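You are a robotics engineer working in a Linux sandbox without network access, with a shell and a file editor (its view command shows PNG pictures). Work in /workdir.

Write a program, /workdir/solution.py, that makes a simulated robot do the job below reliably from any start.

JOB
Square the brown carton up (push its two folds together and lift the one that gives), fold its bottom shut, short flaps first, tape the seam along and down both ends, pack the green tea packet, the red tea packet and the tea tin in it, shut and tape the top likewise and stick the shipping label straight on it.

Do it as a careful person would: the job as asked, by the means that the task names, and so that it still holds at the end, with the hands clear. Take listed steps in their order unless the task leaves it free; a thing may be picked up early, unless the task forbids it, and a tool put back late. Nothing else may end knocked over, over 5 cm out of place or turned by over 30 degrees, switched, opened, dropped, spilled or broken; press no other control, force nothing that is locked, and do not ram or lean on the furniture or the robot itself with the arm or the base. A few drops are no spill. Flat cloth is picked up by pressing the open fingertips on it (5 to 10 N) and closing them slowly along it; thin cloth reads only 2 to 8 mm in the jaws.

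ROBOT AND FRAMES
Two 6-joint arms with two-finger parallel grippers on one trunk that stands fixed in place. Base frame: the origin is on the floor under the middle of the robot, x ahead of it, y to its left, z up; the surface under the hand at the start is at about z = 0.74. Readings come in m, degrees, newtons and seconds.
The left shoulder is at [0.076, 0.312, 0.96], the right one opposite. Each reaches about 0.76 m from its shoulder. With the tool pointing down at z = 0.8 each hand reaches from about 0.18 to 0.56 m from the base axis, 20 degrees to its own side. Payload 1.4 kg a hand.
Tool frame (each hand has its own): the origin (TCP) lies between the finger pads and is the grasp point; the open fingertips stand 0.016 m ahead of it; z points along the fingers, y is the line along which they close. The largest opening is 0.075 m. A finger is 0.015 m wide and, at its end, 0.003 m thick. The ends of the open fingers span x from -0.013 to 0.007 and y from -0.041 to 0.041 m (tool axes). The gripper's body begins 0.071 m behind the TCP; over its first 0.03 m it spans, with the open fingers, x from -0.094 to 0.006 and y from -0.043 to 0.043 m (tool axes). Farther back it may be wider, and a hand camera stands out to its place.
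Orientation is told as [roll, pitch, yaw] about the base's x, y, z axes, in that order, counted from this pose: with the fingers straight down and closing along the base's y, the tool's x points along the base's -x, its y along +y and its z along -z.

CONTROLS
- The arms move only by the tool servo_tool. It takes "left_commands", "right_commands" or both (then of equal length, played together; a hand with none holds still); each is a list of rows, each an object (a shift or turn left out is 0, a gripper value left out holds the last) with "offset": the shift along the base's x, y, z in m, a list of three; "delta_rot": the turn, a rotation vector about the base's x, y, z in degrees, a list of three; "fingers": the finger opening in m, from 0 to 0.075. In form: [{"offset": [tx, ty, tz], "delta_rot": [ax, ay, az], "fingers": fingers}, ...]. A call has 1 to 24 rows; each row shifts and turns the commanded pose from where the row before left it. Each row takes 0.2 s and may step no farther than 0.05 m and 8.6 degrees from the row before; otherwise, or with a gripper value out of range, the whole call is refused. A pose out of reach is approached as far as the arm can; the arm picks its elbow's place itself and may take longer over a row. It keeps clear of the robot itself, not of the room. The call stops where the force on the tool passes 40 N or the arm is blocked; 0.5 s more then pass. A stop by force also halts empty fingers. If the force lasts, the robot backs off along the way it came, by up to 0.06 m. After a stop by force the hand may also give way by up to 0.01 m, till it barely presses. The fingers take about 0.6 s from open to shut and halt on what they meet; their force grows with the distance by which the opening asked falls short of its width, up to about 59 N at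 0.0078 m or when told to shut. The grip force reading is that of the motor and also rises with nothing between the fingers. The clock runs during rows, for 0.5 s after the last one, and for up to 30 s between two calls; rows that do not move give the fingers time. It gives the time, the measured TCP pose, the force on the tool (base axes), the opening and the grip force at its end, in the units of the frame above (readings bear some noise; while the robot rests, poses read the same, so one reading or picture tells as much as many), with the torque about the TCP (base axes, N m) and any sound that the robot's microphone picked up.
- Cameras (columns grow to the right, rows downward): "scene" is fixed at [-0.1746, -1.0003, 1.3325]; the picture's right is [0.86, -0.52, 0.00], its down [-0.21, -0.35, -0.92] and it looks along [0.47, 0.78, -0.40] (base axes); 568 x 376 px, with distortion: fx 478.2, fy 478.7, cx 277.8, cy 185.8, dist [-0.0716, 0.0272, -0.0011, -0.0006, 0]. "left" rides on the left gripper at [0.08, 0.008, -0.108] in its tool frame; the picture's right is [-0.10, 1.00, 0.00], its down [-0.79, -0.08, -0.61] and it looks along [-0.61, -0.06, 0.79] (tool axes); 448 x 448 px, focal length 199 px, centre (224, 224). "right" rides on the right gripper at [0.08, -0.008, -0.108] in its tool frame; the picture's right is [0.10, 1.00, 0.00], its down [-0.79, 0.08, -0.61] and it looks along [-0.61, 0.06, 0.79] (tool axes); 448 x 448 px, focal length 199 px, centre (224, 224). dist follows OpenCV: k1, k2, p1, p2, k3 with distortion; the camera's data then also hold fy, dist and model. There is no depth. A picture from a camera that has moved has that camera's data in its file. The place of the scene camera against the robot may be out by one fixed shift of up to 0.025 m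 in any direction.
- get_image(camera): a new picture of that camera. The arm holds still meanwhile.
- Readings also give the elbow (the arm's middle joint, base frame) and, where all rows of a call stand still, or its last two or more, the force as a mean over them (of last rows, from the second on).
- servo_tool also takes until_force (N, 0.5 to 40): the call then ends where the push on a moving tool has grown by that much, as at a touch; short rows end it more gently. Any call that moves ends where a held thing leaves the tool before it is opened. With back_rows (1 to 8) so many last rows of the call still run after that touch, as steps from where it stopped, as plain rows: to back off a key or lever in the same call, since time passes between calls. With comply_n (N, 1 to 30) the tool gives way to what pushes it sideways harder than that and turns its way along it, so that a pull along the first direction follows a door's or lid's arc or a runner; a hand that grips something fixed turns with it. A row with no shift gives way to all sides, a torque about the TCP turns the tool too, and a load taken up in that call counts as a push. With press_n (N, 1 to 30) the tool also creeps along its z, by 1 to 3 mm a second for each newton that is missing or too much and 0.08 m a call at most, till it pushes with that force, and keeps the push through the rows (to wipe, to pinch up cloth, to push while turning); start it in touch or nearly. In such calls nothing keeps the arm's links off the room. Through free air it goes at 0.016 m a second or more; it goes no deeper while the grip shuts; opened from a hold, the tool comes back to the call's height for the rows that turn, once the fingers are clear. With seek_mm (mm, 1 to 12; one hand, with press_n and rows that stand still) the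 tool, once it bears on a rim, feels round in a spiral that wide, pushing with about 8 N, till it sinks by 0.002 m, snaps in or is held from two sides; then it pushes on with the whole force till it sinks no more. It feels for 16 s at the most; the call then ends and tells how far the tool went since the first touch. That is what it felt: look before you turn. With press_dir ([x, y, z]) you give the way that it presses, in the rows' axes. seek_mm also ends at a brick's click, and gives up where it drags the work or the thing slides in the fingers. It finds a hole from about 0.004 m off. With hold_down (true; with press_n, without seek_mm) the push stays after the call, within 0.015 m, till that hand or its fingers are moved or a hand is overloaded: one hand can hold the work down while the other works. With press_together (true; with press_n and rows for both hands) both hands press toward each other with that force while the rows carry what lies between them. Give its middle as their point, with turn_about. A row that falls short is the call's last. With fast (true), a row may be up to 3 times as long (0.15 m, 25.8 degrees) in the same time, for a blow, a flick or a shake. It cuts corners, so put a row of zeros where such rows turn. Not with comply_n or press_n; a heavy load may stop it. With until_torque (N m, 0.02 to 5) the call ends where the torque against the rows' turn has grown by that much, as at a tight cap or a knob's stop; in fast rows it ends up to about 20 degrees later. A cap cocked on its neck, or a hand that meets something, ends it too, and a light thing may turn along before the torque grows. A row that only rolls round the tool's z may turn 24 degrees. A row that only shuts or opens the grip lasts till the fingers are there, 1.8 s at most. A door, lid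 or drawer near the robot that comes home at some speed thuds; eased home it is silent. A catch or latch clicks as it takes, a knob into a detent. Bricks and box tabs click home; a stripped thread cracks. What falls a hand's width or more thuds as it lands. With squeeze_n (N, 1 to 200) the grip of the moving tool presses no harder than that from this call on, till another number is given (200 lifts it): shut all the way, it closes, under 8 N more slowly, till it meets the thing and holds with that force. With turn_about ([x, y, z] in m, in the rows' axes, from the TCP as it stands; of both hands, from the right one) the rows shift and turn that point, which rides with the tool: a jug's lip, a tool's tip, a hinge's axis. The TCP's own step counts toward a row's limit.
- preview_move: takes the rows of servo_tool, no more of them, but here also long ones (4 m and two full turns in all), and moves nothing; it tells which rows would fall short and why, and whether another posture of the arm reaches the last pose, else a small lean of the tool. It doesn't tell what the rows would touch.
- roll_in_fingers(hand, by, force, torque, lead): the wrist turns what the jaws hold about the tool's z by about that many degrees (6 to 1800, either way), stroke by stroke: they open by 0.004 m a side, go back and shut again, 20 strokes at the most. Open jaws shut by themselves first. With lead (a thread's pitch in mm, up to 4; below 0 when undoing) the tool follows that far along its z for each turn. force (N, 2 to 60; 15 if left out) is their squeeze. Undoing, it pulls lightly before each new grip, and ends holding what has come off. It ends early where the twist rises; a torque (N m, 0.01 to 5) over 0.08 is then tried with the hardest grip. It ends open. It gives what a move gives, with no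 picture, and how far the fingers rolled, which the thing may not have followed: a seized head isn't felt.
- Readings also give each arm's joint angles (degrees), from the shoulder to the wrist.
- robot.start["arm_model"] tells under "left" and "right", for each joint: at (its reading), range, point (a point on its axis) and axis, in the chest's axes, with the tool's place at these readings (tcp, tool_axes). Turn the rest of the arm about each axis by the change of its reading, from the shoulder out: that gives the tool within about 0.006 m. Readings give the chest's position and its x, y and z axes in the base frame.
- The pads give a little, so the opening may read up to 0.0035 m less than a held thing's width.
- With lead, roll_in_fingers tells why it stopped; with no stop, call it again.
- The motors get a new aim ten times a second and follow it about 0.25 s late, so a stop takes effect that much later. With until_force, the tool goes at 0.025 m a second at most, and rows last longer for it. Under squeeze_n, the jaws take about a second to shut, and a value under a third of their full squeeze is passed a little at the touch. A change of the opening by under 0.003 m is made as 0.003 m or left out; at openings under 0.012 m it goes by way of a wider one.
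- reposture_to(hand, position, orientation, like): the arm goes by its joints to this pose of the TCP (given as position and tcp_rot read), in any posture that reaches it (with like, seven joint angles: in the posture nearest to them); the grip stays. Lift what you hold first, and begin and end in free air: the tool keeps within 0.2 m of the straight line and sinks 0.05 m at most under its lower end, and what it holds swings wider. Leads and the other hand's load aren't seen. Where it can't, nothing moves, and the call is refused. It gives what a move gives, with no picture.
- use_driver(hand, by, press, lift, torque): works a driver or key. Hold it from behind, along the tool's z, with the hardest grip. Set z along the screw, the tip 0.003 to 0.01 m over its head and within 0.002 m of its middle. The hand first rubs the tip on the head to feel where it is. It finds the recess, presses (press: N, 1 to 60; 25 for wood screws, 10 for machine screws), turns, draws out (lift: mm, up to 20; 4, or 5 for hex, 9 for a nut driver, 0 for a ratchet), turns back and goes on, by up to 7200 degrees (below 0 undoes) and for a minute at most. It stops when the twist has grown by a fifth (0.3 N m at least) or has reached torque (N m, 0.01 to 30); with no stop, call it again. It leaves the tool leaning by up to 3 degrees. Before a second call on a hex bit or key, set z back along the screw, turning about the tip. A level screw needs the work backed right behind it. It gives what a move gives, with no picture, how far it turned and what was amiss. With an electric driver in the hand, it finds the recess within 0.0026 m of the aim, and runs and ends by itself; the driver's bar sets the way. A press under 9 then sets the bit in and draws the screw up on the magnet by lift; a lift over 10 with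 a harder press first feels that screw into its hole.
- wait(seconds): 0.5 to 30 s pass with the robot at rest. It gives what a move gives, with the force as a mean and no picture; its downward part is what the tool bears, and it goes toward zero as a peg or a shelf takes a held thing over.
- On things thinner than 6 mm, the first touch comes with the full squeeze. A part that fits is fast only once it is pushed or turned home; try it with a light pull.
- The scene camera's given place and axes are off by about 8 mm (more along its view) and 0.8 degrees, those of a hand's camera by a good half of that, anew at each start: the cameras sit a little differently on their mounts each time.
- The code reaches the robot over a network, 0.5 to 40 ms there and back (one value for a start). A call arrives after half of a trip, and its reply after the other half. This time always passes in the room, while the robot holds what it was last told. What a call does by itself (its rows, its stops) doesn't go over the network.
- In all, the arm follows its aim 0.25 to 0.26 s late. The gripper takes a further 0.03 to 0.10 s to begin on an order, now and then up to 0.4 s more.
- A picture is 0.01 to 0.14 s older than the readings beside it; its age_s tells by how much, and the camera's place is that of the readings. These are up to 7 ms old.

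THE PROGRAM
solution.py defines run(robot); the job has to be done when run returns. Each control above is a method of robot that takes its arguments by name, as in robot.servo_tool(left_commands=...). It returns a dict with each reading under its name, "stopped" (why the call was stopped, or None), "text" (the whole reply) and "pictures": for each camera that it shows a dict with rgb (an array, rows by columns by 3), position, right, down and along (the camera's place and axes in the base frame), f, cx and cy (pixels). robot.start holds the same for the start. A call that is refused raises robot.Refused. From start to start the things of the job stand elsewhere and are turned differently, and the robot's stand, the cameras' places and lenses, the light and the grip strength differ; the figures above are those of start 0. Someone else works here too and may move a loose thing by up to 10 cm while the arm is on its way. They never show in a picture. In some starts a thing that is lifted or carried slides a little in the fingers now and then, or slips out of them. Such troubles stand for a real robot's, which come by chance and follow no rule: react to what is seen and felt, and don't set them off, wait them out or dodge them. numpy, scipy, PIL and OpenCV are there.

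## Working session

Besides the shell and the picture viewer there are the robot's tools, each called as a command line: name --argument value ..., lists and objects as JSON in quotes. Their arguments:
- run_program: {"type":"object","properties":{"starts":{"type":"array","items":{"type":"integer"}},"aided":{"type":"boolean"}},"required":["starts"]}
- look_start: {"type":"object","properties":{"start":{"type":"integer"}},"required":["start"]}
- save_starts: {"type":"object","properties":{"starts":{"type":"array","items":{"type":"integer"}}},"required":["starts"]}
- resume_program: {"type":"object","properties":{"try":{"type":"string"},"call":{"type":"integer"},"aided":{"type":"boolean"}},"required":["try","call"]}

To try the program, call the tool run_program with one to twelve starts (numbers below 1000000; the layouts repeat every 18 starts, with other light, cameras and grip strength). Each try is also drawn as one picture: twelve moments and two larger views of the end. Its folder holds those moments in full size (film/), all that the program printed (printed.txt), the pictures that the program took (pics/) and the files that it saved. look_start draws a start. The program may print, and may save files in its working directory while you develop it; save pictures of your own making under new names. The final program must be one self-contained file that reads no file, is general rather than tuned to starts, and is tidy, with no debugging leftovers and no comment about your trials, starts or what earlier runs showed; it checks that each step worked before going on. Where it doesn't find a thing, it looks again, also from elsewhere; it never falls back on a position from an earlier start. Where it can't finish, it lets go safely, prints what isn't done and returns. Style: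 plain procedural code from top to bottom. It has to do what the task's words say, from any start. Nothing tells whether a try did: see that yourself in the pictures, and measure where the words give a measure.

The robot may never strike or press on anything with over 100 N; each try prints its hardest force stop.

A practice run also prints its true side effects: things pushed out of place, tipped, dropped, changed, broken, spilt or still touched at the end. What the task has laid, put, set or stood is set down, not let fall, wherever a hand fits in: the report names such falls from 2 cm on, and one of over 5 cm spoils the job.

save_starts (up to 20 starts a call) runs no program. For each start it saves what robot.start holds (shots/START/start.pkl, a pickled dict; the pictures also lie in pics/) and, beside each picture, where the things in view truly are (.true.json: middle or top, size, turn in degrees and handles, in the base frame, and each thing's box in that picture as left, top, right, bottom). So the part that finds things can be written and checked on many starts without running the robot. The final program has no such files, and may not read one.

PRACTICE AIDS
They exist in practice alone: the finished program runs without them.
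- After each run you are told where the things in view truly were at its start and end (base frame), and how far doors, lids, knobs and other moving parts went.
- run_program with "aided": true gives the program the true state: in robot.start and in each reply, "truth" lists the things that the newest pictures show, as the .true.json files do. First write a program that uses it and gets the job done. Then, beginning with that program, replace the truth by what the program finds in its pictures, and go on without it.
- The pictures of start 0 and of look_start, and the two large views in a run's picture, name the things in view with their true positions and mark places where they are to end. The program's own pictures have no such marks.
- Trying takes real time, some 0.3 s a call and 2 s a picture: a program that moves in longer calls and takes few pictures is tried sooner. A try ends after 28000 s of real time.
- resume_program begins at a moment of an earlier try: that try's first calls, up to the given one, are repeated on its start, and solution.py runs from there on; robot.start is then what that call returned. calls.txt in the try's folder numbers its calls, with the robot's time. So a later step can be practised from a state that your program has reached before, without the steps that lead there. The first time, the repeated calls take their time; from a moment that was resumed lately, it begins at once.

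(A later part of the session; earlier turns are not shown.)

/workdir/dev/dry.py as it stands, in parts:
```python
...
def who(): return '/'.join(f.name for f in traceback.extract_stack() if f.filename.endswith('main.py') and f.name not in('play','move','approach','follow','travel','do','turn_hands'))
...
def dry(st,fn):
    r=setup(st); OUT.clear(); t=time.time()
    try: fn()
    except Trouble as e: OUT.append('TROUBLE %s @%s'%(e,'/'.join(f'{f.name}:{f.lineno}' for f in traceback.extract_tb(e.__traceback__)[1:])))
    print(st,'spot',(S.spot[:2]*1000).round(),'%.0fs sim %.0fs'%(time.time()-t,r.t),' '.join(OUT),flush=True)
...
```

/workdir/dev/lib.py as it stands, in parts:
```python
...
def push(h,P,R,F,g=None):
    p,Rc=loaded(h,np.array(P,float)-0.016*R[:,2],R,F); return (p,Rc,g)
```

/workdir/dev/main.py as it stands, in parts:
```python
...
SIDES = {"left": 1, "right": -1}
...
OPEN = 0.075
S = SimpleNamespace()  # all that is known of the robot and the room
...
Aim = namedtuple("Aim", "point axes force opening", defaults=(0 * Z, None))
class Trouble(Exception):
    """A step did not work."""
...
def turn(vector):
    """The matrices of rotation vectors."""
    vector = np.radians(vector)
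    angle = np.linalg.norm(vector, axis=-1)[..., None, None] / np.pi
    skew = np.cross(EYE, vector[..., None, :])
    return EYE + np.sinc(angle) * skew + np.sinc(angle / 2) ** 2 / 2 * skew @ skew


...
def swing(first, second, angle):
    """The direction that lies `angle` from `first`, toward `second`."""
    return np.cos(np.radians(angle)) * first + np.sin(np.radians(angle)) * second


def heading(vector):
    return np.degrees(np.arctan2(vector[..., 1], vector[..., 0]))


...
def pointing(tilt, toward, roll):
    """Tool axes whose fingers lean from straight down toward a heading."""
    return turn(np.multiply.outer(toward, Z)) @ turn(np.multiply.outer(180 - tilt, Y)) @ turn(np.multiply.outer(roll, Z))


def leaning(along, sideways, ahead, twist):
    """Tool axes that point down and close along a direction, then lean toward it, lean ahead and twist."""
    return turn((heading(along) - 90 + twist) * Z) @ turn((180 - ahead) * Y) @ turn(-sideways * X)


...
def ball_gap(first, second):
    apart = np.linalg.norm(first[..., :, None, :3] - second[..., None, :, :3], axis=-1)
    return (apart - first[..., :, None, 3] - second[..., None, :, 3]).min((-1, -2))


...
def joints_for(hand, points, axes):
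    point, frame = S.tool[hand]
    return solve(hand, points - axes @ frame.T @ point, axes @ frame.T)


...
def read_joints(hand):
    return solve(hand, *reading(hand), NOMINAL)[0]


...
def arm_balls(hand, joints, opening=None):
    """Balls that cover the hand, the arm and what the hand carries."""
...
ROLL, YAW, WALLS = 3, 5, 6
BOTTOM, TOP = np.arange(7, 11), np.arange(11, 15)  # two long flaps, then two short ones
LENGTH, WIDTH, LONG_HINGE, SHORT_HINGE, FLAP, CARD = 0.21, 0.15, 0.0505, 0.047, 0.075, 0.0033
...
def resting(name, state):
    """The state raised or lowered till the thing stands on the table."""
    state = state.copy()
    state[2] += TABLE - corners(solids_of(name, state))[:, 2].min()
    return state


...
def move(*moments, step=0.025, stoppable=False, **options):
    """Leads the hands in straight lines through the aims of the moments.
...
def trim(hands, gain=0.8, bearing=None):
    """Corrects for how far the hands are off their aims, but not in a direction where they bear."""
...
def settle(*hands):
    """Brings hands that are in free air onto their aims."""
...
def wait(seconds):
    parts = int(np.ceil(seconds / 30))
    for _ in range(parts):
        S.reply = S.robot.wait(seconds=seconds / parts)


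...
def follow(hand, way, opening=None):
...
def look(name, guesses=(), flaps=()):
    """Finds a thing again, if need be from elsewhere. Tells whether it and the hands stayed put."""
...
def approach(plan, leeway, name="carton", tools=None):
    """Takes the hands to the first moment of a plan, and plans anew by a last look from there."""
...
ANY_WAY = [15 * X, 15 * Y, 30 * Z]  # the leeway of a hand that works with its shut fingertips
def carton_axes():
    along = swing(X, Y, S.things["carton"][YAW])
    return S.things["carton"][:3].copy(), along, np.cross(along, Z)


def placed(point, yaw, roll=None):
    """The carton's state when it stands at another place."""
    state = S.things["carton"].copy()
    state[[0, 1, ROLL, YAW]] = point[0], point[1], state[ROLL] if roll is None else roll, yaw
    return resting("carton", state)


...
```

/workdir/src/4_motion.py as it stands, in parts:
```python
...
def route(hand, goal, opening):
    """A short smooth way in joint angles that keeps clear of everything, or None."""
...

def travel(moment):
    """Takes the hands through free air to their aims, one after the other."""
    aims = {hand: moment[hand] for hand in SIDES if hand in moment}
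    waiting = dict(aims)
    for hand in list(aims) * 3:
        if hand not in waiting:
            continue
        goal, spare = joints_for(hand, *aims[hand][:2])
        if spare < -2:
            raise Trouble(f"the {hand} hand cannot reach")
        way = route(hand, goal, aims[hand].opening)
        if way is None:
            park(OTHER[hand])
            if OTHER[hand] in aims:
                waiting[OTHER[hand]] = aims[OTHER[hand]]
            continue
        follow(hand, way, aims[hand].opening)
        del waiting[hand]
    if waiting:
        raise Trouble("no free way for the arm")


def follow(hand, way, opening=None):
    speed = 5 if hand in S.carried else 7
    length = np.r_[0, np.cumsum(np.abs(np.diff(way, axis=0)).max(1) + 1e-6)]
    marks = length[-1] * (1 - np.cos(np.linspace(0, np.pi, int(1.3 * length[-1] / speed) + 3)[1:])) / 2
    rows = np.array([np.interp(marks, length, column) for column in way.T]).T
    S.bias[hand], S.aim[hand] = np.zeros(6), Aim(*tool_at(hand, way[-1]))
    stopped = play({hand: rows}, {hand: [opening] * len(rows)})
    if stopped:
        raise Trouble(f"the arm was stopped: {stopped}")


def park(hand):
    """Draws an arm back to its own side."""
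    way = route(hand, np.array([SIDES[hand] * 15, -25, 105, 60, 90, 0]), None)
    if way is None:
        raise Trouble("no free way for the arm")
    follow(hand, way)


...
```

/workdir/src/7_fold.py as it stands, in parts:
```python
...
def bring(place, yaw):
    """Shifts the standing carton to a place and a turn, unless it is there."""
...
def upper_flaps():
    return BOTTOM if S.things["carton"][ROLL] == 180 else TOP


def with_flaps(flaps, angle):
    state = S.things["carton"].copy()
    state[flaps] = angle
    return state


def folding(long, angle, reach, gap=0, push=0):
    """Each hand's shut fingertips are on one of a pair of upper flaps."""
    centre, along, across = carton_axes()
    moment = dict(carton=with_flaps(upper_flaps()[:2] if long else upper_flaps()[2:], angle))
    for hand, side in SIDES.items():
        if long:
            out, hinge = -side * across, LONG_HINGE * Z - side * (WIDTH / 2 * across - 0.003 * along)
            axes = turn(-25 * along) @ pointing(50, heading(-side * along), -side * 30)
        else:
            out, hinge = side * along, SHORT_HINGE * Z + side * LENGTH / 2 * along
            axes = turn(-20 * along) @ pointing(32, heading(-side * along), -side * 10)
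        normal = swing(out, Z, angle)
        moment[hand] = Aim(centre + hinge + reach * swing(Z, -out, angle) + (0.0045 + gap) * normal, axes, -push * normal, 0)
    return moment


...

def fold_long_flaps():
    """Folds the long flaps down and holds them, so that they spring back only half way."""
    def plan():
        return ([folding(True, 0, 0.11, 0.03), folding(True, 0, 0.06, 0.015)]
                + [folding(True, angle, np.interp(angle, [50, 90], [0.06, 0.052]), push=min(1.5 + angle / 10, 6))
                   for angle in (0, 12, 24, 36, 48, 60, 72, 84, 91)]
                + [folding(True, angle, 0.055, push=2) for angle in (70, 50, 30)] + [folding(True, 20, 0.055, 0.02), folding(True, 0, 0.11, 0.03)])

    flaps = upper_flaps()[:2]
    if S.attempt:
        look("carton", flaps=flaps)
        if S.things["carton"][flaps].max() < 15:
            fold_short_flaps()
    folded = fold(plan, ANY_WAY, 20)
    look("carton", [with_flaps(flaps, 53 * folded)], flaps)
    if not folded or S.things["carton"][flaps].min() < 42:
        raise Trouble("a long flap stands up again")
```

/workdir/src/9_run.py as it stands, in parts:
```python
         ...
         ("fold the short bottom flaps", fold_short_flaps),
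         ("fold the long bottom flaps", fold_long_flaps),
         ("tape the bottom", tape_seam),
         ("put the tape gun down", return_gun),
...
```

```bash
cd /workdir; cat src/8a_tape.py; for s in 1 5 6; do grep -h "fold/wait\|look carton" runs/054_start$s/log.txt | grep -B1 -A1 "fold/wait" | sed 's/.*TRUE//; s/.*wait//' | head -4; done; cat /tmp/d2.py | head -70
```

```text
# ---------------------------------------------------------------- taking and setting down

def gripping(tip, axes):
    """The tool of a hand whose fingertips and axes are these, in the axes of the thing it holds."""
    return FINGERTIP - axes.T @ tip, axes.T


def over(state, rise=0, opening=None, press=0):
    return Aim(state[:3] + rise * Z, axes_of(state), -press * Z, opening)


def hold(hand, name, squeeze, sag=0):
    """Shuts the fingers on a thing, whose axes are the hand's working axes."""
    grip(hand, 0, squeeze_n=squeeze)
    if abs(grip(hand, 0) - GRIPPED[name]) > 0.005:
        grip(hand, GRIPPED[name] + 0.022, squeeze_n=200)
        raise Trouble(f"the fingers missed the {name}")
    point, frame = S.tool[hand]
    rims = outline(SHAPES[name])[0][::5]
    rims[:, 2] -= sag * (rims[:, 0] - rims[:, 0].min())
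    S.carried[hand], S.load[hand] = name, np.c_[point + rims @ frame.T, np.full(len(rims), 0.004)]
    S.opening[hand] = GRIPPED[name]


def let_go(hand, opening):
    S.things[S.carried[hand]] = np.r_[S.aim[hand].point, 0, 0, heading(S.aim[hand].axes[:, 0])]
    forget_load(hand)
    grip(hand, opening, squeeze_n=200)


def take(hand, name, tool, leeway, squeeze, yaw=0, goals=()):
    """Grips a thing from above, so that it can be set down at the goals.

    With a yaw it takes a thing that looks the same when turned by that much."""
    def plan():
        state, opening = S.things[name] + yaw * np.eye(6)[YAW], min(GRIPPED[name] + 0.035, 0.07)
        return ([{hand: over(state, rise, opening)} for rise in (0.1, 0.04, 0)]
                + [{hand: over(goal, rise)} for goal in goals for rise in (0.07, 0)])

    _, near, down, *_ = approach(plan, {hand: leeway}, name, {hand: tool})
    move(near)
    settle(hand)
    creep(hand, down[hand])
    hold(hand, name, squeeze)


# ---------------------------------------------------------------- taping

HANDLE = np.array([-0.185, 0.036, -0.0205])
TO_SHIFT = gripping(HANDLE, pointing(25, 0, 0))
TO_TAPE = gripping(HANDLE, pointing(22, 0, 180))
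TAPING_YAW = 122


def gun_change(angle, pull):
    """The change of the tape gun's state when it is turned about its middle and pulled toward the arm."""
    state = S.things["tape gun"]
    middle = axes_of(state) @ [-0.12, 0.048, 0]
    return np.r_[middle - turn(angle * Z) @ middle + pull * unit((FEET["right"] - state[:3] - middle) * [1, 1, 0]), 0, 0, angle]


def shift_gun(change):
    take("right", "tape gun", TO_SHIFT, [8 * Y], 200, goals=[S.things["tape gun"] + change])
    start = S.things["tape gun"].copy()
    move(*[dict(right=over(start + share * change, 0.012)) for share in (0, 0.25, 0.5, 0.75, 1)], step=0.008)
    move(dict(right=over(start + change, press=2)), step=0.005)
    S.gun_shift += change
    let_go("right", 0.056)
    move(dict(right=shifted("right", 0.07 * Z)))


def fetch_gun():
    """Takes the tape gun. Where the wrist can't turn far enough for that, it shifts the gun first."""
    def cost(angle, pull):
        moments = [dict(right=over(S.things["tape gun"] + gun_change(angle, pull), rise, 0.056)) for rise in (0, 0.1)]
        return adapt(moments, {"right": []}, {"right": TO_TAPE}, ["tape gun"])[0] + angle / 20 + 30 * pull

    for _ in range(3):
        look("tape gun")
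        best = min(((angle, pull) for angle in range(0, 75, 5) for pull in (0, 0.03, 0.06, 0.09)), key=lambda choice: cost(*choice))
        if cost(0, 0) < cost(*best) + 6:
            take("right", "tape gun", TO_TAPE, [2 * Y], 200)
            S.gun_place = S.things["tape gun"].copy()
            move(dict(right=shifted("right", 0.1 * Z)), step=0.012)
            return
        shift_gun(gun_change(*best))
    raise Trouble("the tape gun can't be taken")


def return_gun():
    if "right" in S.carried:
        _, near, down = approach(lambda: [dict(right=over(S.gun_place, rise)) for rise in (0.1, 0.03, 0)], {"right": []}, "gun board")
        move(near, step=0.012)
        settle("right")
        creep("right", down["right"]._replace(force=-3 * Z), 0.016)
        let_go("right", 0.056)
        move(dict(right=shifted("right", 0.1 * Z)))
    look("tape gun")


def lay_gun_as_it_was():
    if S.gun_shift.any():
        shift_gun(-S.gun_shift)
        look("tape gun")


def rolling(place, height, tilt, push=0, press=0):
    """The gun's roller is in the seam's plane, so far along and above the carton's middle."""
    centre, along, across = carton_axes()
    axes = np.array([swing(-along, -Z, tilt), swing(Z, -along, tilt), -across]).T
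    return Aim(centre + place * along + height * Z, axes, push * along - press * Z)


def straddling(rise, press=0):
    """Each finger of the open left hand holds a long flap down."""
    centre, along, _ = carton_axes()
    return Aim(centre + 0.065 * along + (0.054 + rise) * Z, pointing(45, heading(-along), 0), -press * Z, OPEN)


def pinning(rise, press=0):
    """The shut left fingertips hold the carton down beside the tape's way."""
    centre, along, across = carton_axes()
    return Aim(centre + 0.06 * along + 0.056 * across + (0.054 + rise) * Z, pointing(52, heading(along) + 131, -70), -press * Z, 0)


# The roller's way: place, height, the gun's tilt, the push along the carton and the push down.
UP_THE_END = [(-0.12, 0, 85, 2), (-0.12, 0, 85, 5), (-0.12, 0.02, 85, 7), (-0.12, 0.04, 85, 5), (-0.12, 0.054, 82, 2)]
FIRST_HALF = [(-0.118, 0.064, 85), (-0.105, 0.064, 82, 0, 3), (-0.08, 0.064, 75, 0, 7), (-0.05, 0.064, 75, 0, 7), (-0.02, 0.064, 75, 0, 7)]
SECOND_HALF = [(0.01, 0.064, 65, 0, 7), (0.04, 0.064, 55, 0, 7), (0.07, 0.064, 45, 0, 7), (0.095, 0.064, 40, 0, 7),
               (0.106, 0.064, 37, 0, 3), (0.116, 0.06, 35)]
DOWN_THE_END = [(0.118, 0.048, 35, -2), (0.118, 0.036, 35, -5), (0.118, 0.022, 35, -5), (0.118, 0.008, 35, -5), (0.118, -0.004, 35, -5)]
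CUTTING = [(0.118, -0.004, tilt, -4) for tilt in (43, 51, 57)]
AWAY = [(0.14, 0.015, 55), (0.18, 0.025, 55), (0.19, 0.11, 55)]


def roll_tape(way, bearing):
    for stage in way:
        move(dict(right=rolling(*stage)), step=0.007)
        trim(["right"], 0.7, bearing)


def tape_seam():
    """Holds the long flaps down and runs the tape up one end, along the seam and down the other end."""
    def first_plan():
        shut = with_flaps(upper_flaps(), 90)
        return ([dict(right=rolling(-0.2, 0.12, 60), left=straddling(0.1))]
                + [dict(right=rolling(*stage), left=straddling(0), carton=shut) for stage in (UP_THE_END[0], FIRST_HALF[-1])])

    if S.attempt:
        look("carton", flaps=upper_flaps()[:2])
    if "right" not in S.carried:
        bring([S.spot[0], min(S.spot[1], -0.16)], TAPING_YAW)
        fetch_gun()
    approach(first_plan, {"right": [], "left": [5 * X, 12 * Y, 8 * Z]})
    along = carton_axes()[1]
    move(dict(left=straddling(0.05)))
    settle("left")
    for rise, press in ((0.02, 4), (0, 8), (0, 11)):
        move(dict(left=straddling(rise, press)), step=0.01)
        trim(["left"], 0.7, Z)
    S.things["carton"][upper_flaps()] = 90

    move(dict(right=rolling(-0.2, 0.05, 80)), dict(right=rolling(-0.15, 0, 85)), step=0.015)
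    settle("right")
    S.heard = ""
    roll_tape(UP_THE_END, along)
    roll_tape(FIRST_HALF, Z)
    if "rip" not in S.heard:
        raise Trouble("the tape did not take")

    move(dict(left=straddling(0.02)), dict(left=shifted("left", 0.02 * along + 0.06 * Z, opening=0)), step=0.012)
    turn_hands([dict(left=pinning(0.05))] + [dict(left=pinning(0), right=rolling(*stage)) for stage in SECOND_HALF[::2] + CUTTING],
               {"left": ANY_WAY, "right": []})
    travel(dict(left=pinning(0.05)))
    move(dict(left=pinning(0.02)))
    settle("left")
    move(dict(left=pinning(0, 12)), step=0.01)
    roll_tape(SECOND_HALF, Z)
    roll_tape(DOWN_THE_END, along)
    S.heard = ""
    for stage in CUTTING:
        if "snap" not in S.heard:
            roll_tape([stage], along)
    move(*[dict(right=rolling(*stage)) for stage in AWAY[:2]], step=0.008)
    if "snap" not in S.heard:
        raise Trouble("the tape was not cut")
    move(dict(left=pinning(0.03)), step=0.012)
    withdraw(["left"], 0.06)
    park("left")
    move(dict(right=rolling(*AWAY[-1])))


def check_seam():
    look("carton", flaps=upper_flaps()[:2])
    if S.things["carton"][upper_flaps()[:2]].min() < 75:
        raise Trouble("the tape does not hold the flaps")
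    S.things["carton"][upper_flaps()] = 90


 (418 -194 866) r180 p-0 y93.1 w87.1 [0 0 0 0|1 nan 0 -0] cpu1
 (417 -198 866) r180 p-0 y92.8 w87.5 [-1 -1 134 131|1 0 0 -0]
 (417 -198 866) r180 p-0 y92.8 w87.5 [-1 -1 134 131|1 0 0 -0]
 (417 -198 866) r180 p-0 y92.8 w87.5 [-1 -1 81 79|1 0 0 -0] cpu1
 (409 -105 866) r180 p-0 y92.2 w87.3 [0 0 -0 0|0 0 -0 0] cpu1
 (410 -105 866) r180 p-0 y92.0 w87.4 [-0 0 134 134|-0 2 -0 0]
 (410 -106 866) r180 p-0 y92.0 w87.4 [-0 0 134 134|-0 2 -0 0]
 (410 -105 866) r180 p-0 y92.0 w87.4 [-0 0 80 81|-0 2 -0 0] cpu1
 (423 -247 866) r180 p-0 y91.7 w87.6 [0 0 -0 0|nan nan -0 0] cpu1
 (427 -248 866) r180 p-0 y92.7 w88.4 [-1 -0 133 132|0 nan -0 0]
 (427 -248 866) r180 p-0 y92.7 w88.4 [-1 -0 133 132|0 nan -0 0]
 (427 -249 866) r180 p-0 y93.0 w88.4 [-1 -0 80 80|0 nan -0 0] cpu1
import sys; sys.path.insert(0,'/workdir/dev')
from dry import *
import os
A,B=map(int,os.environ.get('K','1,99').split(','))
def f():
    if A>2: S.things['carton'][WALLS]=90; S.things['carton']=placed(S.spot if A<10 else S.packing_spot,90 if A<10 else 100,90 if A==3 else 180 if A<10 else 360)
    if A>4: S.things['carton'][BOTTOM[2:]]=88
    if A>5: S.things['carton'][BOTTOM[:2]]=53 if A==6 else 90
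    if A in(7,8,9): S.things['carton'][YAW]=122
    if A>12:
        for n in ITEMS: S.things[n][:2]=S.spot[:2]
    if A>13: S.things['carton'][TOP[2:]]=88
    if A>14: S.things['carton'][TOP[:2]]=53 if A==15 else 90
    if A>15: S.things['carton'][YAW]=122
    S.things['carton']=resting('carton',S.things['carton'])
    for k,(n,s) in enumerate(STEPS):
        if A<=k<=B: OUT.append('#%d'%k); s()
for st in map(int,sys.argv[1:]): dry(st,f)
```

```bash
cd /workdir; python - <<'E'
s=open('src/7_fold.py').read()
i=s.index('def folding(')
new='''def on_flap(hand, angle, reach, gap=0, push=0, place=None):
    """The shut fingertips are on the hand's short flap, or at a place along its long flap.

    A long flap is also pushed down, so that the carton keeps its stand."""
    (centre, along, across), side = carton_axes(), SIDES[hand]
    if place is None:
        out, hinge, slope = side * along, SHORT_HINGE * Z + side * LENGTH / 2 * along, angle
        axes = turn(-20 * along) @ pointing(32, heading(-side * along), -side * 10)
    else:
        out, hinge, slope = -side * across, LONG_HINGE * Z - side * WIDTH / 2 * across + place * along, min(angle + 35, 90)
        axes = turn(-25 * along) @ pointing(50, heading(-side * along), -side * 30)
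    point = centre + hinge + reach * swing(Z, -out, angle) + (0.0045 + gap) * swing(out, Z, angle)
    return Aim(point, axes, -push * swing(out, Z, slope), 0)


def fold(plan, leeway, seconds):
    """Folds flaps by a plan, holds them at the deepest and lets them rise again.

    Gives False, with the hands clear, where a flap did not follow."""
    _, beside, *moments = approach(plan, leeway)
    deepest = np.argmax([moment["carton"][upper_flaps()].sum() for moment in moments])
    move(beside)
    settle(*SIDES)
    for k, moment in enumerate(moments[:deepest + 1]):
        move(moment, step=0.012)
        if max(map(lag, SIDES)) > 0.022:
            S.bias = {hand: 0.3 * bias for hand, bias in S.bias.items()}
            move(*moments[k::-1], beside, moments[-1], step=0.012)
            return False
        trim(SIDES, 0.6)
    for _ in range(2):
        move(moments[deepest])
        trim(SIDES, 0.6)
    wait(seconds)
    S.bias = {hand: 0.5 * bias for hand, bias in S.bias.items()}
    move(*moments[deepest + 1:], step=0.012)
    return True


def check_flaps(folded, flaps, expected, least):
    look("carton", [with_flaps(flaps, expected * folded)], flaps)
    if not folded or S.things["carton"][flaps].min() < least:
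        raise Trouble("a flap stands up again")


def fold_short_flaps():
    """Folds the short flaps on into the carton, so that they spring back to nearly level."""
    def both(angle, *touch):
        return {hand: on_flap(hand, angle, *touch) for hand in SIDES} | dict(carton=with_flaps(upper_flaps()[2:], angle))

    def plan():
        return ([both(0, 0.075, 0.05), both(0, 0.058, 0.015)]
                + [both(angle, 0.056, 0, min(1 + angle / 12, 4.5)) for angle in range(0, 129, 16)]
                + [both(110, 0.05, 0, 2), both(90, 0.05), both(70, 0.05), both(60, 0.05, 0.02), both(0, 0.11, 0.02)])

    if S.attempt:
        bring(S.spot, 90)
    check_flaps(fold(plan, dict.fromkeys(SIDES, [15 * X, 6 * Y, 30 * Z]), 20), upper_flaps()[2:], 80, 65)


def spanning(rise):
    """Each finger of the open right hand is on a short flap."""
    centre, along, across = carton_axes()
    return Aim(centre + 0.026 * across + (SHORT_HINGE + rise) * Z, leaning(along, 0, 12, 0), 3 * min(np.sign(rise), 0) * Z, OPEN)


def closing(deepest):
    """The touches with which a long flap is folded: its angle, the reach from the hinge, the gap and the push."""
    return [(angle, np.interp(angle, [0, 40, 90], [0.066, 0.056, 0.052]), 0, min(1.5 + angle / 6, 7)) for angle in np.linspace(0, deepest, 9)]


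def fold_near_flap():
    """Folds the near long flap while the other hand keeps the short ones down, which would block it."""
    def both(rise, angle, *touch):
        short = 80 if rise > 0 else 97
        return dict(right=spanning(rise), left=on_flap("left", angle, *touch, place=0.055), carton=with_flaps(upper_flaps(), [angle, 0, short, short]))

    def plan():
        return ([both(0.12, 0, 0.11, 0.03), both(0.035, 0, 0.066, 0.015), both(-0.007, 0, 0.066, 0.015)]
                + [both(-0.007, *touch) for touch in closing(78)]
                + [both(-0.007, 60, 0.055, 0, 2), both(0.02, 40, 0.055), both(0.05, 25, 0.055, 0.02), both(0.12, 0, 0.11, 0.03)])

    folded = fold(plan, {"left": ANY_WAY, "right": [12 * Y, 3 * Z]}, 10)
    check_flaps(folded, upper_flaps()[:1], 45, 34)


def fold_far_flap():
    """Presses the near long flap shut and folds the far one. Both spring back half way."""
    def both(near, far):
        return dict(left=on_flap("left", *near, place=0.003), right=on_flap("right", *far, place=-0.003),
                    carton=with_flaps(upper_flaps(), [near[0], far[0], 88, 88]))

    def plan():
        shut, beside, loose, clear = (91, 0.052, 0, 10), (0, 0.066, 0.015), (25, 0.055, 0.02), (0, 0.11, 0.03)
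        return ([both((40, 0.07, 0.06), clear), both((40, 0.056, 0.012), beside)]
                + [both(touch, beside) for touch in closing(91)[4:]] + [both(shut, touch) for touch in closing(91)]
                + [both(touch, touch) for touch in ((70, 0.055, 0, 2), (50, 0.055), loose, clear)])

    folded = fold(plan, dict.fromkeys(SIDES, ANY_WAY), 15)
    check_flaps(folded, upper_flaps()[:2], 53, 42)


'''
open('src/7_fold.py','w').write(s[:i]+new)
s=open('src/9_run.py').read()
s=s.replace('''         ("fold the long bottom flaps", fold_long_flaps),
''','''         ("fold the long bottom flaps", fold_long_flaps),
''')
open('src/9_run.py','w').write(s)
s=open('src/7_fold.py').read()
s=s.rstrip('\n')+'''


def fold_long_flaps():
    if S.attempt:
        look("carton", flaps=upper_flaps()[:2])
    if S.things["carton"][upper_flaps()[0]] < 34:
        fold_near_flap()
    fold_far_flap()


'''
open('src/7_fold.py','w').write(s)
E
cat dev/build.sh dev/all.sh /tmp/f.sh; grep -n "ANY_WAY =" src/*; sh dev/build.sh; K=5,5 sh dev/all.sh /tmp/d2.py 420 | sh /tmp/f.sh
```

```text
#!/bin/sh
cat /workdir/src/[0-9]*.py > /workdir/dev/main.py
#!/bin/sh
sh /workdir/dev/build.sh; (python $1 0 1 2 3 4 5 6 7 > /tmp/o1 2>&1 &  python $1 8 9 10 11 12 13 14 15 > /tmp/o2 2>&1; wait); cat /tmp/o1 /tmp/o2 | cut -c1-${2:-260}
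sed 's/#[0-9]* \(#\)/\1/g; s/#[0-9]* \(#\)/\1/g;s/#[0-9]* \(#\)/\1/g; s/#[0-9]* \(#\)/\1/g; s/ [0-9]*s sim [0-9]*s//; s/ #[0-9]*$//'
src/6_square.py:3:ANY_WAY = [15 * X, 15 * Y, 30 * Z]  # the leeway of a hand that works with its shut fingertips
0 spot [420. -96.] #5 fold:l[sp63 room179 arm-2] fold:r[sp6 room219 arm-2]
1 spot [ 420. -197.] #5 fold:l[sp52 room149 arm-3] fold:r[sp14 room170 arm-2]
2 spot [420. -93.] #5 fold:l[sp62 room178 arm-2] fold:r[sp6 room171 arm-2]
3 spot [ 420. -186.] #5 fold:l[sp59 room155 arm-3] fold:r[sp11 room169 arm-2]
4 spot [ 480. -297.] #5 fold:c4{}
5 spot [ 420. -103.] #5 fold:c4{} fold:l[sp65 room176 arm-2] fold:r[sp5 room218 arm-1]
6 spot [ 420. -246.] #5 fold:l[sp39 room116 arm-3] fold:r[sp12 room162 arm-3]
7 spot [ 370. -141.] #5 fold:l[sp65 room143 arm-2] fold:r[sp14 room158 arm-2]
8 spot [ 420. -103.] #5 fold:l[sp62 room175 arm-2] fold:r[sp8 room214 arm-2]
9 spot [ 425. -229.] #5 fold:l[sp43 room146 arm-3] fold:r[sp11 room231 arm-2]
10 spot [ 412. -166.] #5 fold:l[sp63 room153 arm-3] fold:r[sp17 room158 arm-2]
11 spot [ 424. -148.] #5 fold:l[sp67 room165 arm-2] fold:r[sp11 room228 arm-2]
12 spot [ 420. -195.] #5 fold:l[sp55 room151 arm-3] fold:r[sp14 room172 arm-2]
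13 spot [ 382. -191.] #5 fold:l[sp63 room136 arm-3] fold:r[sp15 room158 arm-2]
14 spot [ 439. -161.] #5 fold:l[sp61 room169 arm-2] fold:r[sp7 room229 arm-2]
15 spot [ 420. -143.] #5 fold:l[sp68 room167 arm-2] fold:r[sp10 room172 arm-2]
```

```bash
cd /workdir; cat dev/dry.py; cat solution.py
```

```text
"""dry run: dry.py first last layouts..."""
import sys,time,copy,traceback; sys.path.insert(0,'/workdir/dev')
from fake import *
L=pickle.load(open('/workdir/dev/layouts_old.pkl','rb'))
OUT=[]; VERB=[0]
def setup(st):
    vars(S).clear(); r=Fake(st); begin(r); D=copy.deepcopy(L[st])
    for k in('things','calibration','information'): setattr(S,k,D[k])
    g=S.things['tape gun']; g[:3]+=axes_of(g)@[0.228,-0.036,0]; g[2]=GUN_HEIGHT; lay_out(); S.attempt=0
    for h in SIDES:
        q=np.array([SIDES[h]*15,-25,105,60,90,0.]); r.P[h]=list(arm(h,q,NOMINAL)[1:])
    S.reply=r.rep()
    for h in SIDES: resume_from_reading(h)
    return r
def who(): return '/'.join(f.name for f in traceback.extract_stack() if f.filename.endswith('main.py') and f.name not in('play','move','approach','follow','travel','do','turn_hands'))
def look2(name,guesses=(),flaps=()):
    if len(guesses)==1: S.things[name]=guesses[0].copy()
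    return True
M.look=look2
_hold=M.hold
def hold2(hand,name,*a):
    S.robot.w[hand]=GRIPPED[name]; return _hold(hand,name,*a)
M.hold=hold2
M.loaded=lambda h,j,f:j
_adapt=M.adapt
def adapt2(*a,**k):
    r=_adapt(*a,**k)
    if who().split('/')[-1]!='adapt' and (r[0]>3 or VERB[0]): OUT.append('%s:c%.0f'%(who().split('/')[-1],r[0]))
    return r
M.adapt=adapt2
_play=M.play
def play2(paths,openings,**o):
    for h,p in paths.items():
        p=np.array(p); b=arm_balls(h,p); sp=np.minimum(p-LOWEST,HIGHEST-p).min()
        n=len(hand_balls(0))
        gap=clearance(np.concatenate([b[:,TIP_BALLS:n],b[:,-11:]],1),room(['carton'])).min()
        ob=arm_balls(OTHER[h],np.array(paths.get(OTHER[h],[read_joints(OTHER[h])])))
        g2=ball_gap(b,ob).min()
        if (sp<1 or gap<0.001 or g2<0.001) and not (OUT and OUT[-1].startswith('%s:%s['%(who().split('/')[-1],h[0]))): OUT.append('%s:%s[sp%.0f room%.0f arm%.0f]'%(who().split('/')[-1],h[0],sp,gap*1000,g2*1000))
    return _play(paths,openings,**o)
M.play=play2
_sw=M.set_within_reach
def sw2(name):
    _sw(name); OUT.append('RELAY%s'%(S.things[name][[0,1,5]]*[1000,1000,1]).round())
M.set_within_reach=sw2
def dry(st,fn):
    r=setup(st); OUT.clear(); t=time.time()
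    try: fn()
    except Trouble as e: OUT.append('TROUBLE %s @%s'%(e,'/'.join(f'{f.name}:{f.lineno}' for f in traceback.extract_tb(e.__traceback__)[1:])))
    print(st,'spot',(S.spot[:2]*1000).round(),'%.0fs sim %.0fs'%(time.time()-t,r.t),' '.join(OUT),flush=True)
def explain(moments,tools):
    out=[]
    for k,m in enumerate(moments):
        cs=solids_of('carton',m.get('carton')); balls={}
        for h in SIDES:
            if h in m and h in tools:
                p,f=tools[h]; ax=m[h].axes@f.T; j,sp=solve(h,m[h].point-ax@p,ax)
                op=[mm[h].opening for mm in moments[:k+1] if h in mm and mm[h].opening is not None]
                b=balls[h]=arm_balls(h,j,op[-1] if op else None); n=len(hand_balls(0)); o=[]
                if sp<5: o.append('sp%.0f(j%d)'%(sp,np.argmin(np.minimum(j-LOWEST,HIGHEST-j))))
                names={**{n_:solids_of(n_) for n_ in S.things if n_!='carton' and n_ not in S.carried.values()},'carton':cs,'room':room(list(S.things))}
                for nm,so in names.items():
                    g=clearance(b[TIP_BALLS:n],so); g2=clearance(b[-11:],so).min()-0.01
                    if g.min()<0.004: o.append('%s%.0f(b%d)'%(nm[:6],g.min()*1000,g.argmin()+TIP_BALLS))
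                    if g2<0.004: o.append('arm-%s%.0f'%(nm[:6],g2*1000))
                if len(balls)==2 and ball_gap(*balls.values())<0.003: o.append('hands%.0f'%(1000*ball_gap(*balls.values())))
                if o: out.append('%d%s:%s'%(k,h[0],','.join(o)))
    return ' '.join(out)
def adapt3(moments,*a,**k):
    r=_adapt(moments,*a,**k)
    if (r[0]>3 or VERB[0]) and 'turn_hands' in [f.name for f in traceback.extract_stack()]: OUT.append('%s:c%.0f{%s}'%(who().split('/')[-1],r[0],explain(moments,r[1]) if r[0]>6 else ''))
    return r
M.adapt=adapt3
import sys; sys.path.insert(0,'/workdir/dev')
import spy
def run(robot): spy.go(robot)
```

```bash
cd /workdir; cat > /tmp/d3.py <<'E'
import sys; sys.path.insert(0,'/workdir/dev')
from dry import *
import dry as DD
_m=M.move
def mv(*ms,**k):
    r=_m(*ms,**k)
    a,b=[arm_balls(h,read_joints(h)) for h in SIDES]
    ap=np.linalg.norm(a[:,None,:3]-b[None,:,:3],axis=-1)-a[:,None,3]-b[None,:,3]
    if ap.min()<0.006: print(who(),S.things['carton'][7:11].round(),(ap.min()*1000).round(),np.unravel_index(ap.argmin(),ap.shape))
    return r
M.move=mv
def f():
    S.things['carton'][WALLS]=90; S.things['carton']=placed(S.spot,90,180); S.things['carton'][BOTTOM[2:]]=80
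    S.things['carton']=resting('carton',S.things['carton']); fold_long_flaps()
dry(1,f)
E
python /tmp/d3.py
```

```text
1 spot [ 420. -197.] 4s sim 71s fold:l[sp52 room149 arm-3] fold:r[sp14 room170 arm-2]
```

```bash
cd /workdir; cat > /tmp/d3.py <<'E'
import sys; sys.path.insert(0,'/workdir/dev')
from dry import *
_p=M.play
def pl(paths,op,**k):
    if len(paths)==2:
        a,b=[arm_balls(h,np.array(paths[h])) for h in SIDES]
        ap=np.linalg.norm(a[:,:,None,:3]-b[:,None,:,:3],axis=-1)-a[:,:,None,3]-b[:,None,:,3]
        if ap.min()<0.006: print(who(),S.things['carton'][7:11].round(),(ap.min()*1000).round(),np.unravel_index(ap.argmin(),ap.shape),ap.shape,S.opening)
    return _p(paths,op,**k)
M.play=pl
def f():
    S.things['carton'][WALLS]=90; S.things['carton']=placed(S.spot,90,180); S.things['carton'][BOTTOM[2:]]=80
    S.things['carton']=resting('carton',S.things['carton']); fold_long_flaps()
dry(1,f)
E
python /tmp/d3.py
```

```text
1 spot [ 420. -197.] 5s sim 71s fold:l[sp52 room149 arm-3] fold:r[sp14 room170 arm-2]
```

```bash
cd /workdir; head -12 dev/fake.py; sed -i 's/^_p=M.play/import main as M; _p=M.play; print(M, _p)/' /tmp/d3.py; sed -i 's/    if len(paths)==2:/    if True:\n        paths0=paths; paths={h:paths.get(h,[read_joints(h)]) for h in SIDES}/; s/return _p(paths,op/return _p(paths0,op/' /tmp/d3.py; python /tmp/d3.py
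```

```text
"""ideal robot for dry runs"""
import sys,pickle,numpy as np; sys.path.insert(0,'/workdir/dev')
import main as M
from main import *
np.set_printoptions(precision=3,suppress=True,linewidth=200)
class Fake:
    class Refused(Exception): pass
    def __init__(s,st):
        s.start=pickle.load(open(f'/workdir/shots/{st}/start.pkl','rb')); s.t=0; s.n=0; s.g={h:0.075 for h in SIDES}; s.P={}; s.w={}
        for h in SIDES: s.P[h]=[np.array(s.start[h+'_position']),Rotation.from_euler('xyz',s.start[h+'_tcp_rot'],degrees=True).as_matrix()*[-1,1,-1]]
    def rep(s):
        s.n+=1; r=dict(t=s.t,stopped=None,text='',heard='rip snap')
<module 'main' from '/workdir/dev/main.py'> <function play2 at 0x7f6b4754ea20>
fold_long_flaps/fold_far_flap/fold [45.  0. 80. 80.] -3.0 (np.int64(5), np.int64(10), np.int64(21)) (6, 33, 33) {'left': 0.0, 'right': 0.075}
fold_long_flaps/fold_far_flap/fold [45.  0. 80. 80.] -2.0 (np.int64(0), np.int64(10), np.int64(21)) (16, 33, 33) {'left': 0.0, 'right': 0.075}
1 spot [ 420. -197.] 5s sim 71s fold:l[sp52 room149 arm-3] fold:r[sp14 room170 arm-2]
```

```bash
cd /workdir; python - <<'E'
s=open('src/4_motion.py').read()
old=s[s.index('def travel('):s.index('def follow(')]
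new='''def travel(moment):
    """Takes the hands through free air to their aims, one after the other."""
    aims = {hand: moment[hand] for hand in SIDES if hand in moment}
    waiting = dict(aims)
    for k, hand in enumerate(list(aims) * 3):
        if hand not in waiting:
            continue
        other, (goal, spare) = OTHER[hand], joints_for(hand, *aims[hand][:2])
        if spare < -2:
            raise Trouble(f"the {hand} hand cannot reach")
        taken = ball_gap(arm_balls(hand, goal, aims[hand].opening), arm_balls(other, read_joints(other))) < 0.002
        way = None if taken else route(hand, goal, aims[hand].opening)
        if way is not None:
            follow(hand, way, waiting.pop(hand).opening)
        elif (k > 0 or other not in aims) and not S.push[other].any():
            park(other)
            waiting |= {other: aims[other]} if other in aims else {}
    if waiting:
        raise Trouble("no free way for the arm")


'''
s=s.replace(old,new)
open('src/4_motion.py','w').write(s)
E
K=5,5 sh dev/all.sh /tmp/d2.py 420 | sh /tmp/f.sh; ls runs/054_start{0,1,5,6}/state*_5.pkl
```

```text
0 spot [420. -96.]
1 spot [ 420. -197.]
2 spot [420. -93.]
3 spot [ 420. -186.]
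4 spot [ 480. -297.] #5 fold:c4{}
5 spot [ 420. -103.] #5 fold:c4{}
6 spot [ 420. -246.]
7 spot [ 370. -141.]
8 spot [ 420. -103.]
9 spot [ 425. -229.]
10 spot [ 412. -166.]
11 spot [ 424. -148.]
12 spot [ 420. -195.]
13 spot [ 382. -191.]
14 spot [ 439. -161.]
15 spot [ 420. -143.]
runs/054_start0/state_396.1_192_5.pkl
runs/054_start1/state_409.9_199_5.pkl
runs/054_start5/state_402.9_193_5.pkl
runs/054_start6/state_410.6_197_5.pkl
```

resume_program --try "054_start0" --call 192 --aided true

```text
start 0: the program crashed; ended at 396 s after 0 calls; force stops 0; side effects: none; picture: runs/055_start0/film.png
truly, at the start (base frame, m): brown carton middle [0.43, -0.141, 0.742], turned -91.0 degrees; tea packet middle [0.379, 0.246, 0.768], turned -91.0 degrees; brown carton inside top [0.385, -0.141, 0.818], turned -91.0 degrees; tea packet middle [0.376, 0.084, 0.768], turned -91.0 degrees; tea tin middle [0.378, 0.165, 0.768], turned -91.0 degrees; shipping label middle [0.548, 0.162, 0.823], turned -91.0 degrees; brown carton left bottom flap middle [0.345, -0.11, 0.748], turned to 0.0 degrees (shut 90.0, open 0.0); brown carton front bottom flap middle [0.341, -0.14, 0.742], turned to 0.0 degrees (shut 90.0, open 0.0); brown carton left wall middle [0.43, -0.111, 0.748], turned to 2.0 degrees (shut 90.0, open 0.0); brown carton back bottom flap middle [0.339, -0.29, 0.751], turned to 0.0 degrees (shut 90.0, open 0.0); brown carton left top flap middle [0.515, -0.112, 0.748], turned to 0.0 degrees (shut 90.0, open 0.0); brown carton back wall middle [0.427, -0.291, 0.751], turned to 178.0 degrees (shut 90.0, open 0.0); brown carton right bottom flap middle [0.342, -0.32, 0.744], turned to -0.0 degrees (shut 90.0, open 0.0); brown carton front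 top flap middle [0.519, -0.143, 0.742], turned to 0.0 degrees (shut 90.0, open 0.0); brown carton right wall middle [0.427, -0.321, 0.744], turned to 2.0 degrees (shut 90.0, open 0.0); brown carton back top flap middle [0.516, -0.292, 0.751], turned to 0.0 degrees (shut 90.0, open 0.0)
truly, at the end (base frame, m): brown carton middle [0.459, -0.094, 0.866], turned -88.0 degrees; tea packet middle [0.379, 0.246, 0.768], turned -91.0 degrees; brown carton inside top [0.535, -0.092, 0.911], turned -88.0 degrees; tea packet middle [0.373, 0.09, 0.768], turned -86.0 degrees; tea tin middle [0.378, 0.165, 0.768], turned -91.0 degrees; shipping label middle [0.548, 0.162, 0.823], turned -91.0 degrees; brown carton left bottom flap middle [0.532, -0.025, 0.921], turned to 78.9 degrees (shut 90.0, open 0.0); brown carton right bottom flap middle [0.539, -0.164, 0.918], turned to 83.4 degrees (shut 90.0, open 0.0); brown carton front bottom flap middle [0.458, -0.094, 0.955], turned to -1.4 degrees (shut 90.0, open 0.0); brown carton left wall middle [0.532, 0.012, 0.866], turned to 87.4 degrees (shut 90.0, open 0.0); brown carton right wall middle [0.539, -0.202, 0.866], turned to 87.4 degrees (shut 90.0, open 0.0); brown carton back bottom flap middle [0.613, -0.095, 0.955], turned to -1.4 degrees (shut 90.0, open 0.0); brown carton back wall middle [0.612, -0.095, 0.866], turned to 92.6 degrees (shut 90.0, open 0.0); brown carton left top flap middle [0.532, 0.012, 0.782], turned to -0.0 degrees (shut 90.0, open 0.0); brown carton right top flap middle [0.539, -0.202, 0.782], turned to 0.0 degrees (shut 90.0, open 0.0); label feeder middle [0.574, 0.162, 0.785], turned -91.0 degrees
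truly, parts that move: brown carton left bottom flap turns from 90 (shut) to 0 (open) degrees: 0 at the start, 0 to 132.4 on the way, 78.9 at the end; brown carton front bottom flap turns from 90 (shut) to 0 (open) degrees: 0 at the start, -1.5 to 0.2 on the way, -1.4 at the end; brown carton left wall turns from 90 (shut) to 0 (open) degrees: 2 at the start, 2 to 135.1 on the way, 87.4 at the end; brown carton back bottom flap turns from 90 (shut) to 0 (open) degrees: 0 at the start, -1.5 to 0 on the way, -1.4 at the end; brown carton left top flap turns from 90 (shut) to 0 (open) degrees: 0 at the start, 0 to 0 on the way, -0 at the end; brown carton back wall turns from 90 (shut) to 0 (open) degrees: 178 at the start, 45 to 178 on the way, 92.6 at the end; brown carton right bottom flap turns from 90 (shut) to 0 (open) degrees: -0 at the start, -0 to 137.7 on the way, 83.4 at the end; brown carton front top flap turns from 90 (shut) to 0 (open) degrees: 0 at the start, 0 to 10 on the way, 0.2 at the end
Traceback (most recent call last):
  File "solution.py", line 3, in run
    def run(robot): spy.go(robot)
                    ~~~~~~^^^^^^^
  File "/workdir/dev/spy.py", line 94, in go
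    D=best[2]; begin(spy); vars(S).update(D['S']); S.robot,S.reply=spy,robot.start; k0=D['k']; spy.n=D['n']; spy.all={**D['all'],**spy.all}; spy.note('resumed',best[1])
               ~~~~~^^^^^
  File "/workdir/dev/main.py", line 989, in begin
    make_view(hand, robot.start["pictures"][hand])
                    ~~~~~~~~~~~~~~~~~~~~~~~^^^^^^
KeyError: 'left'
```

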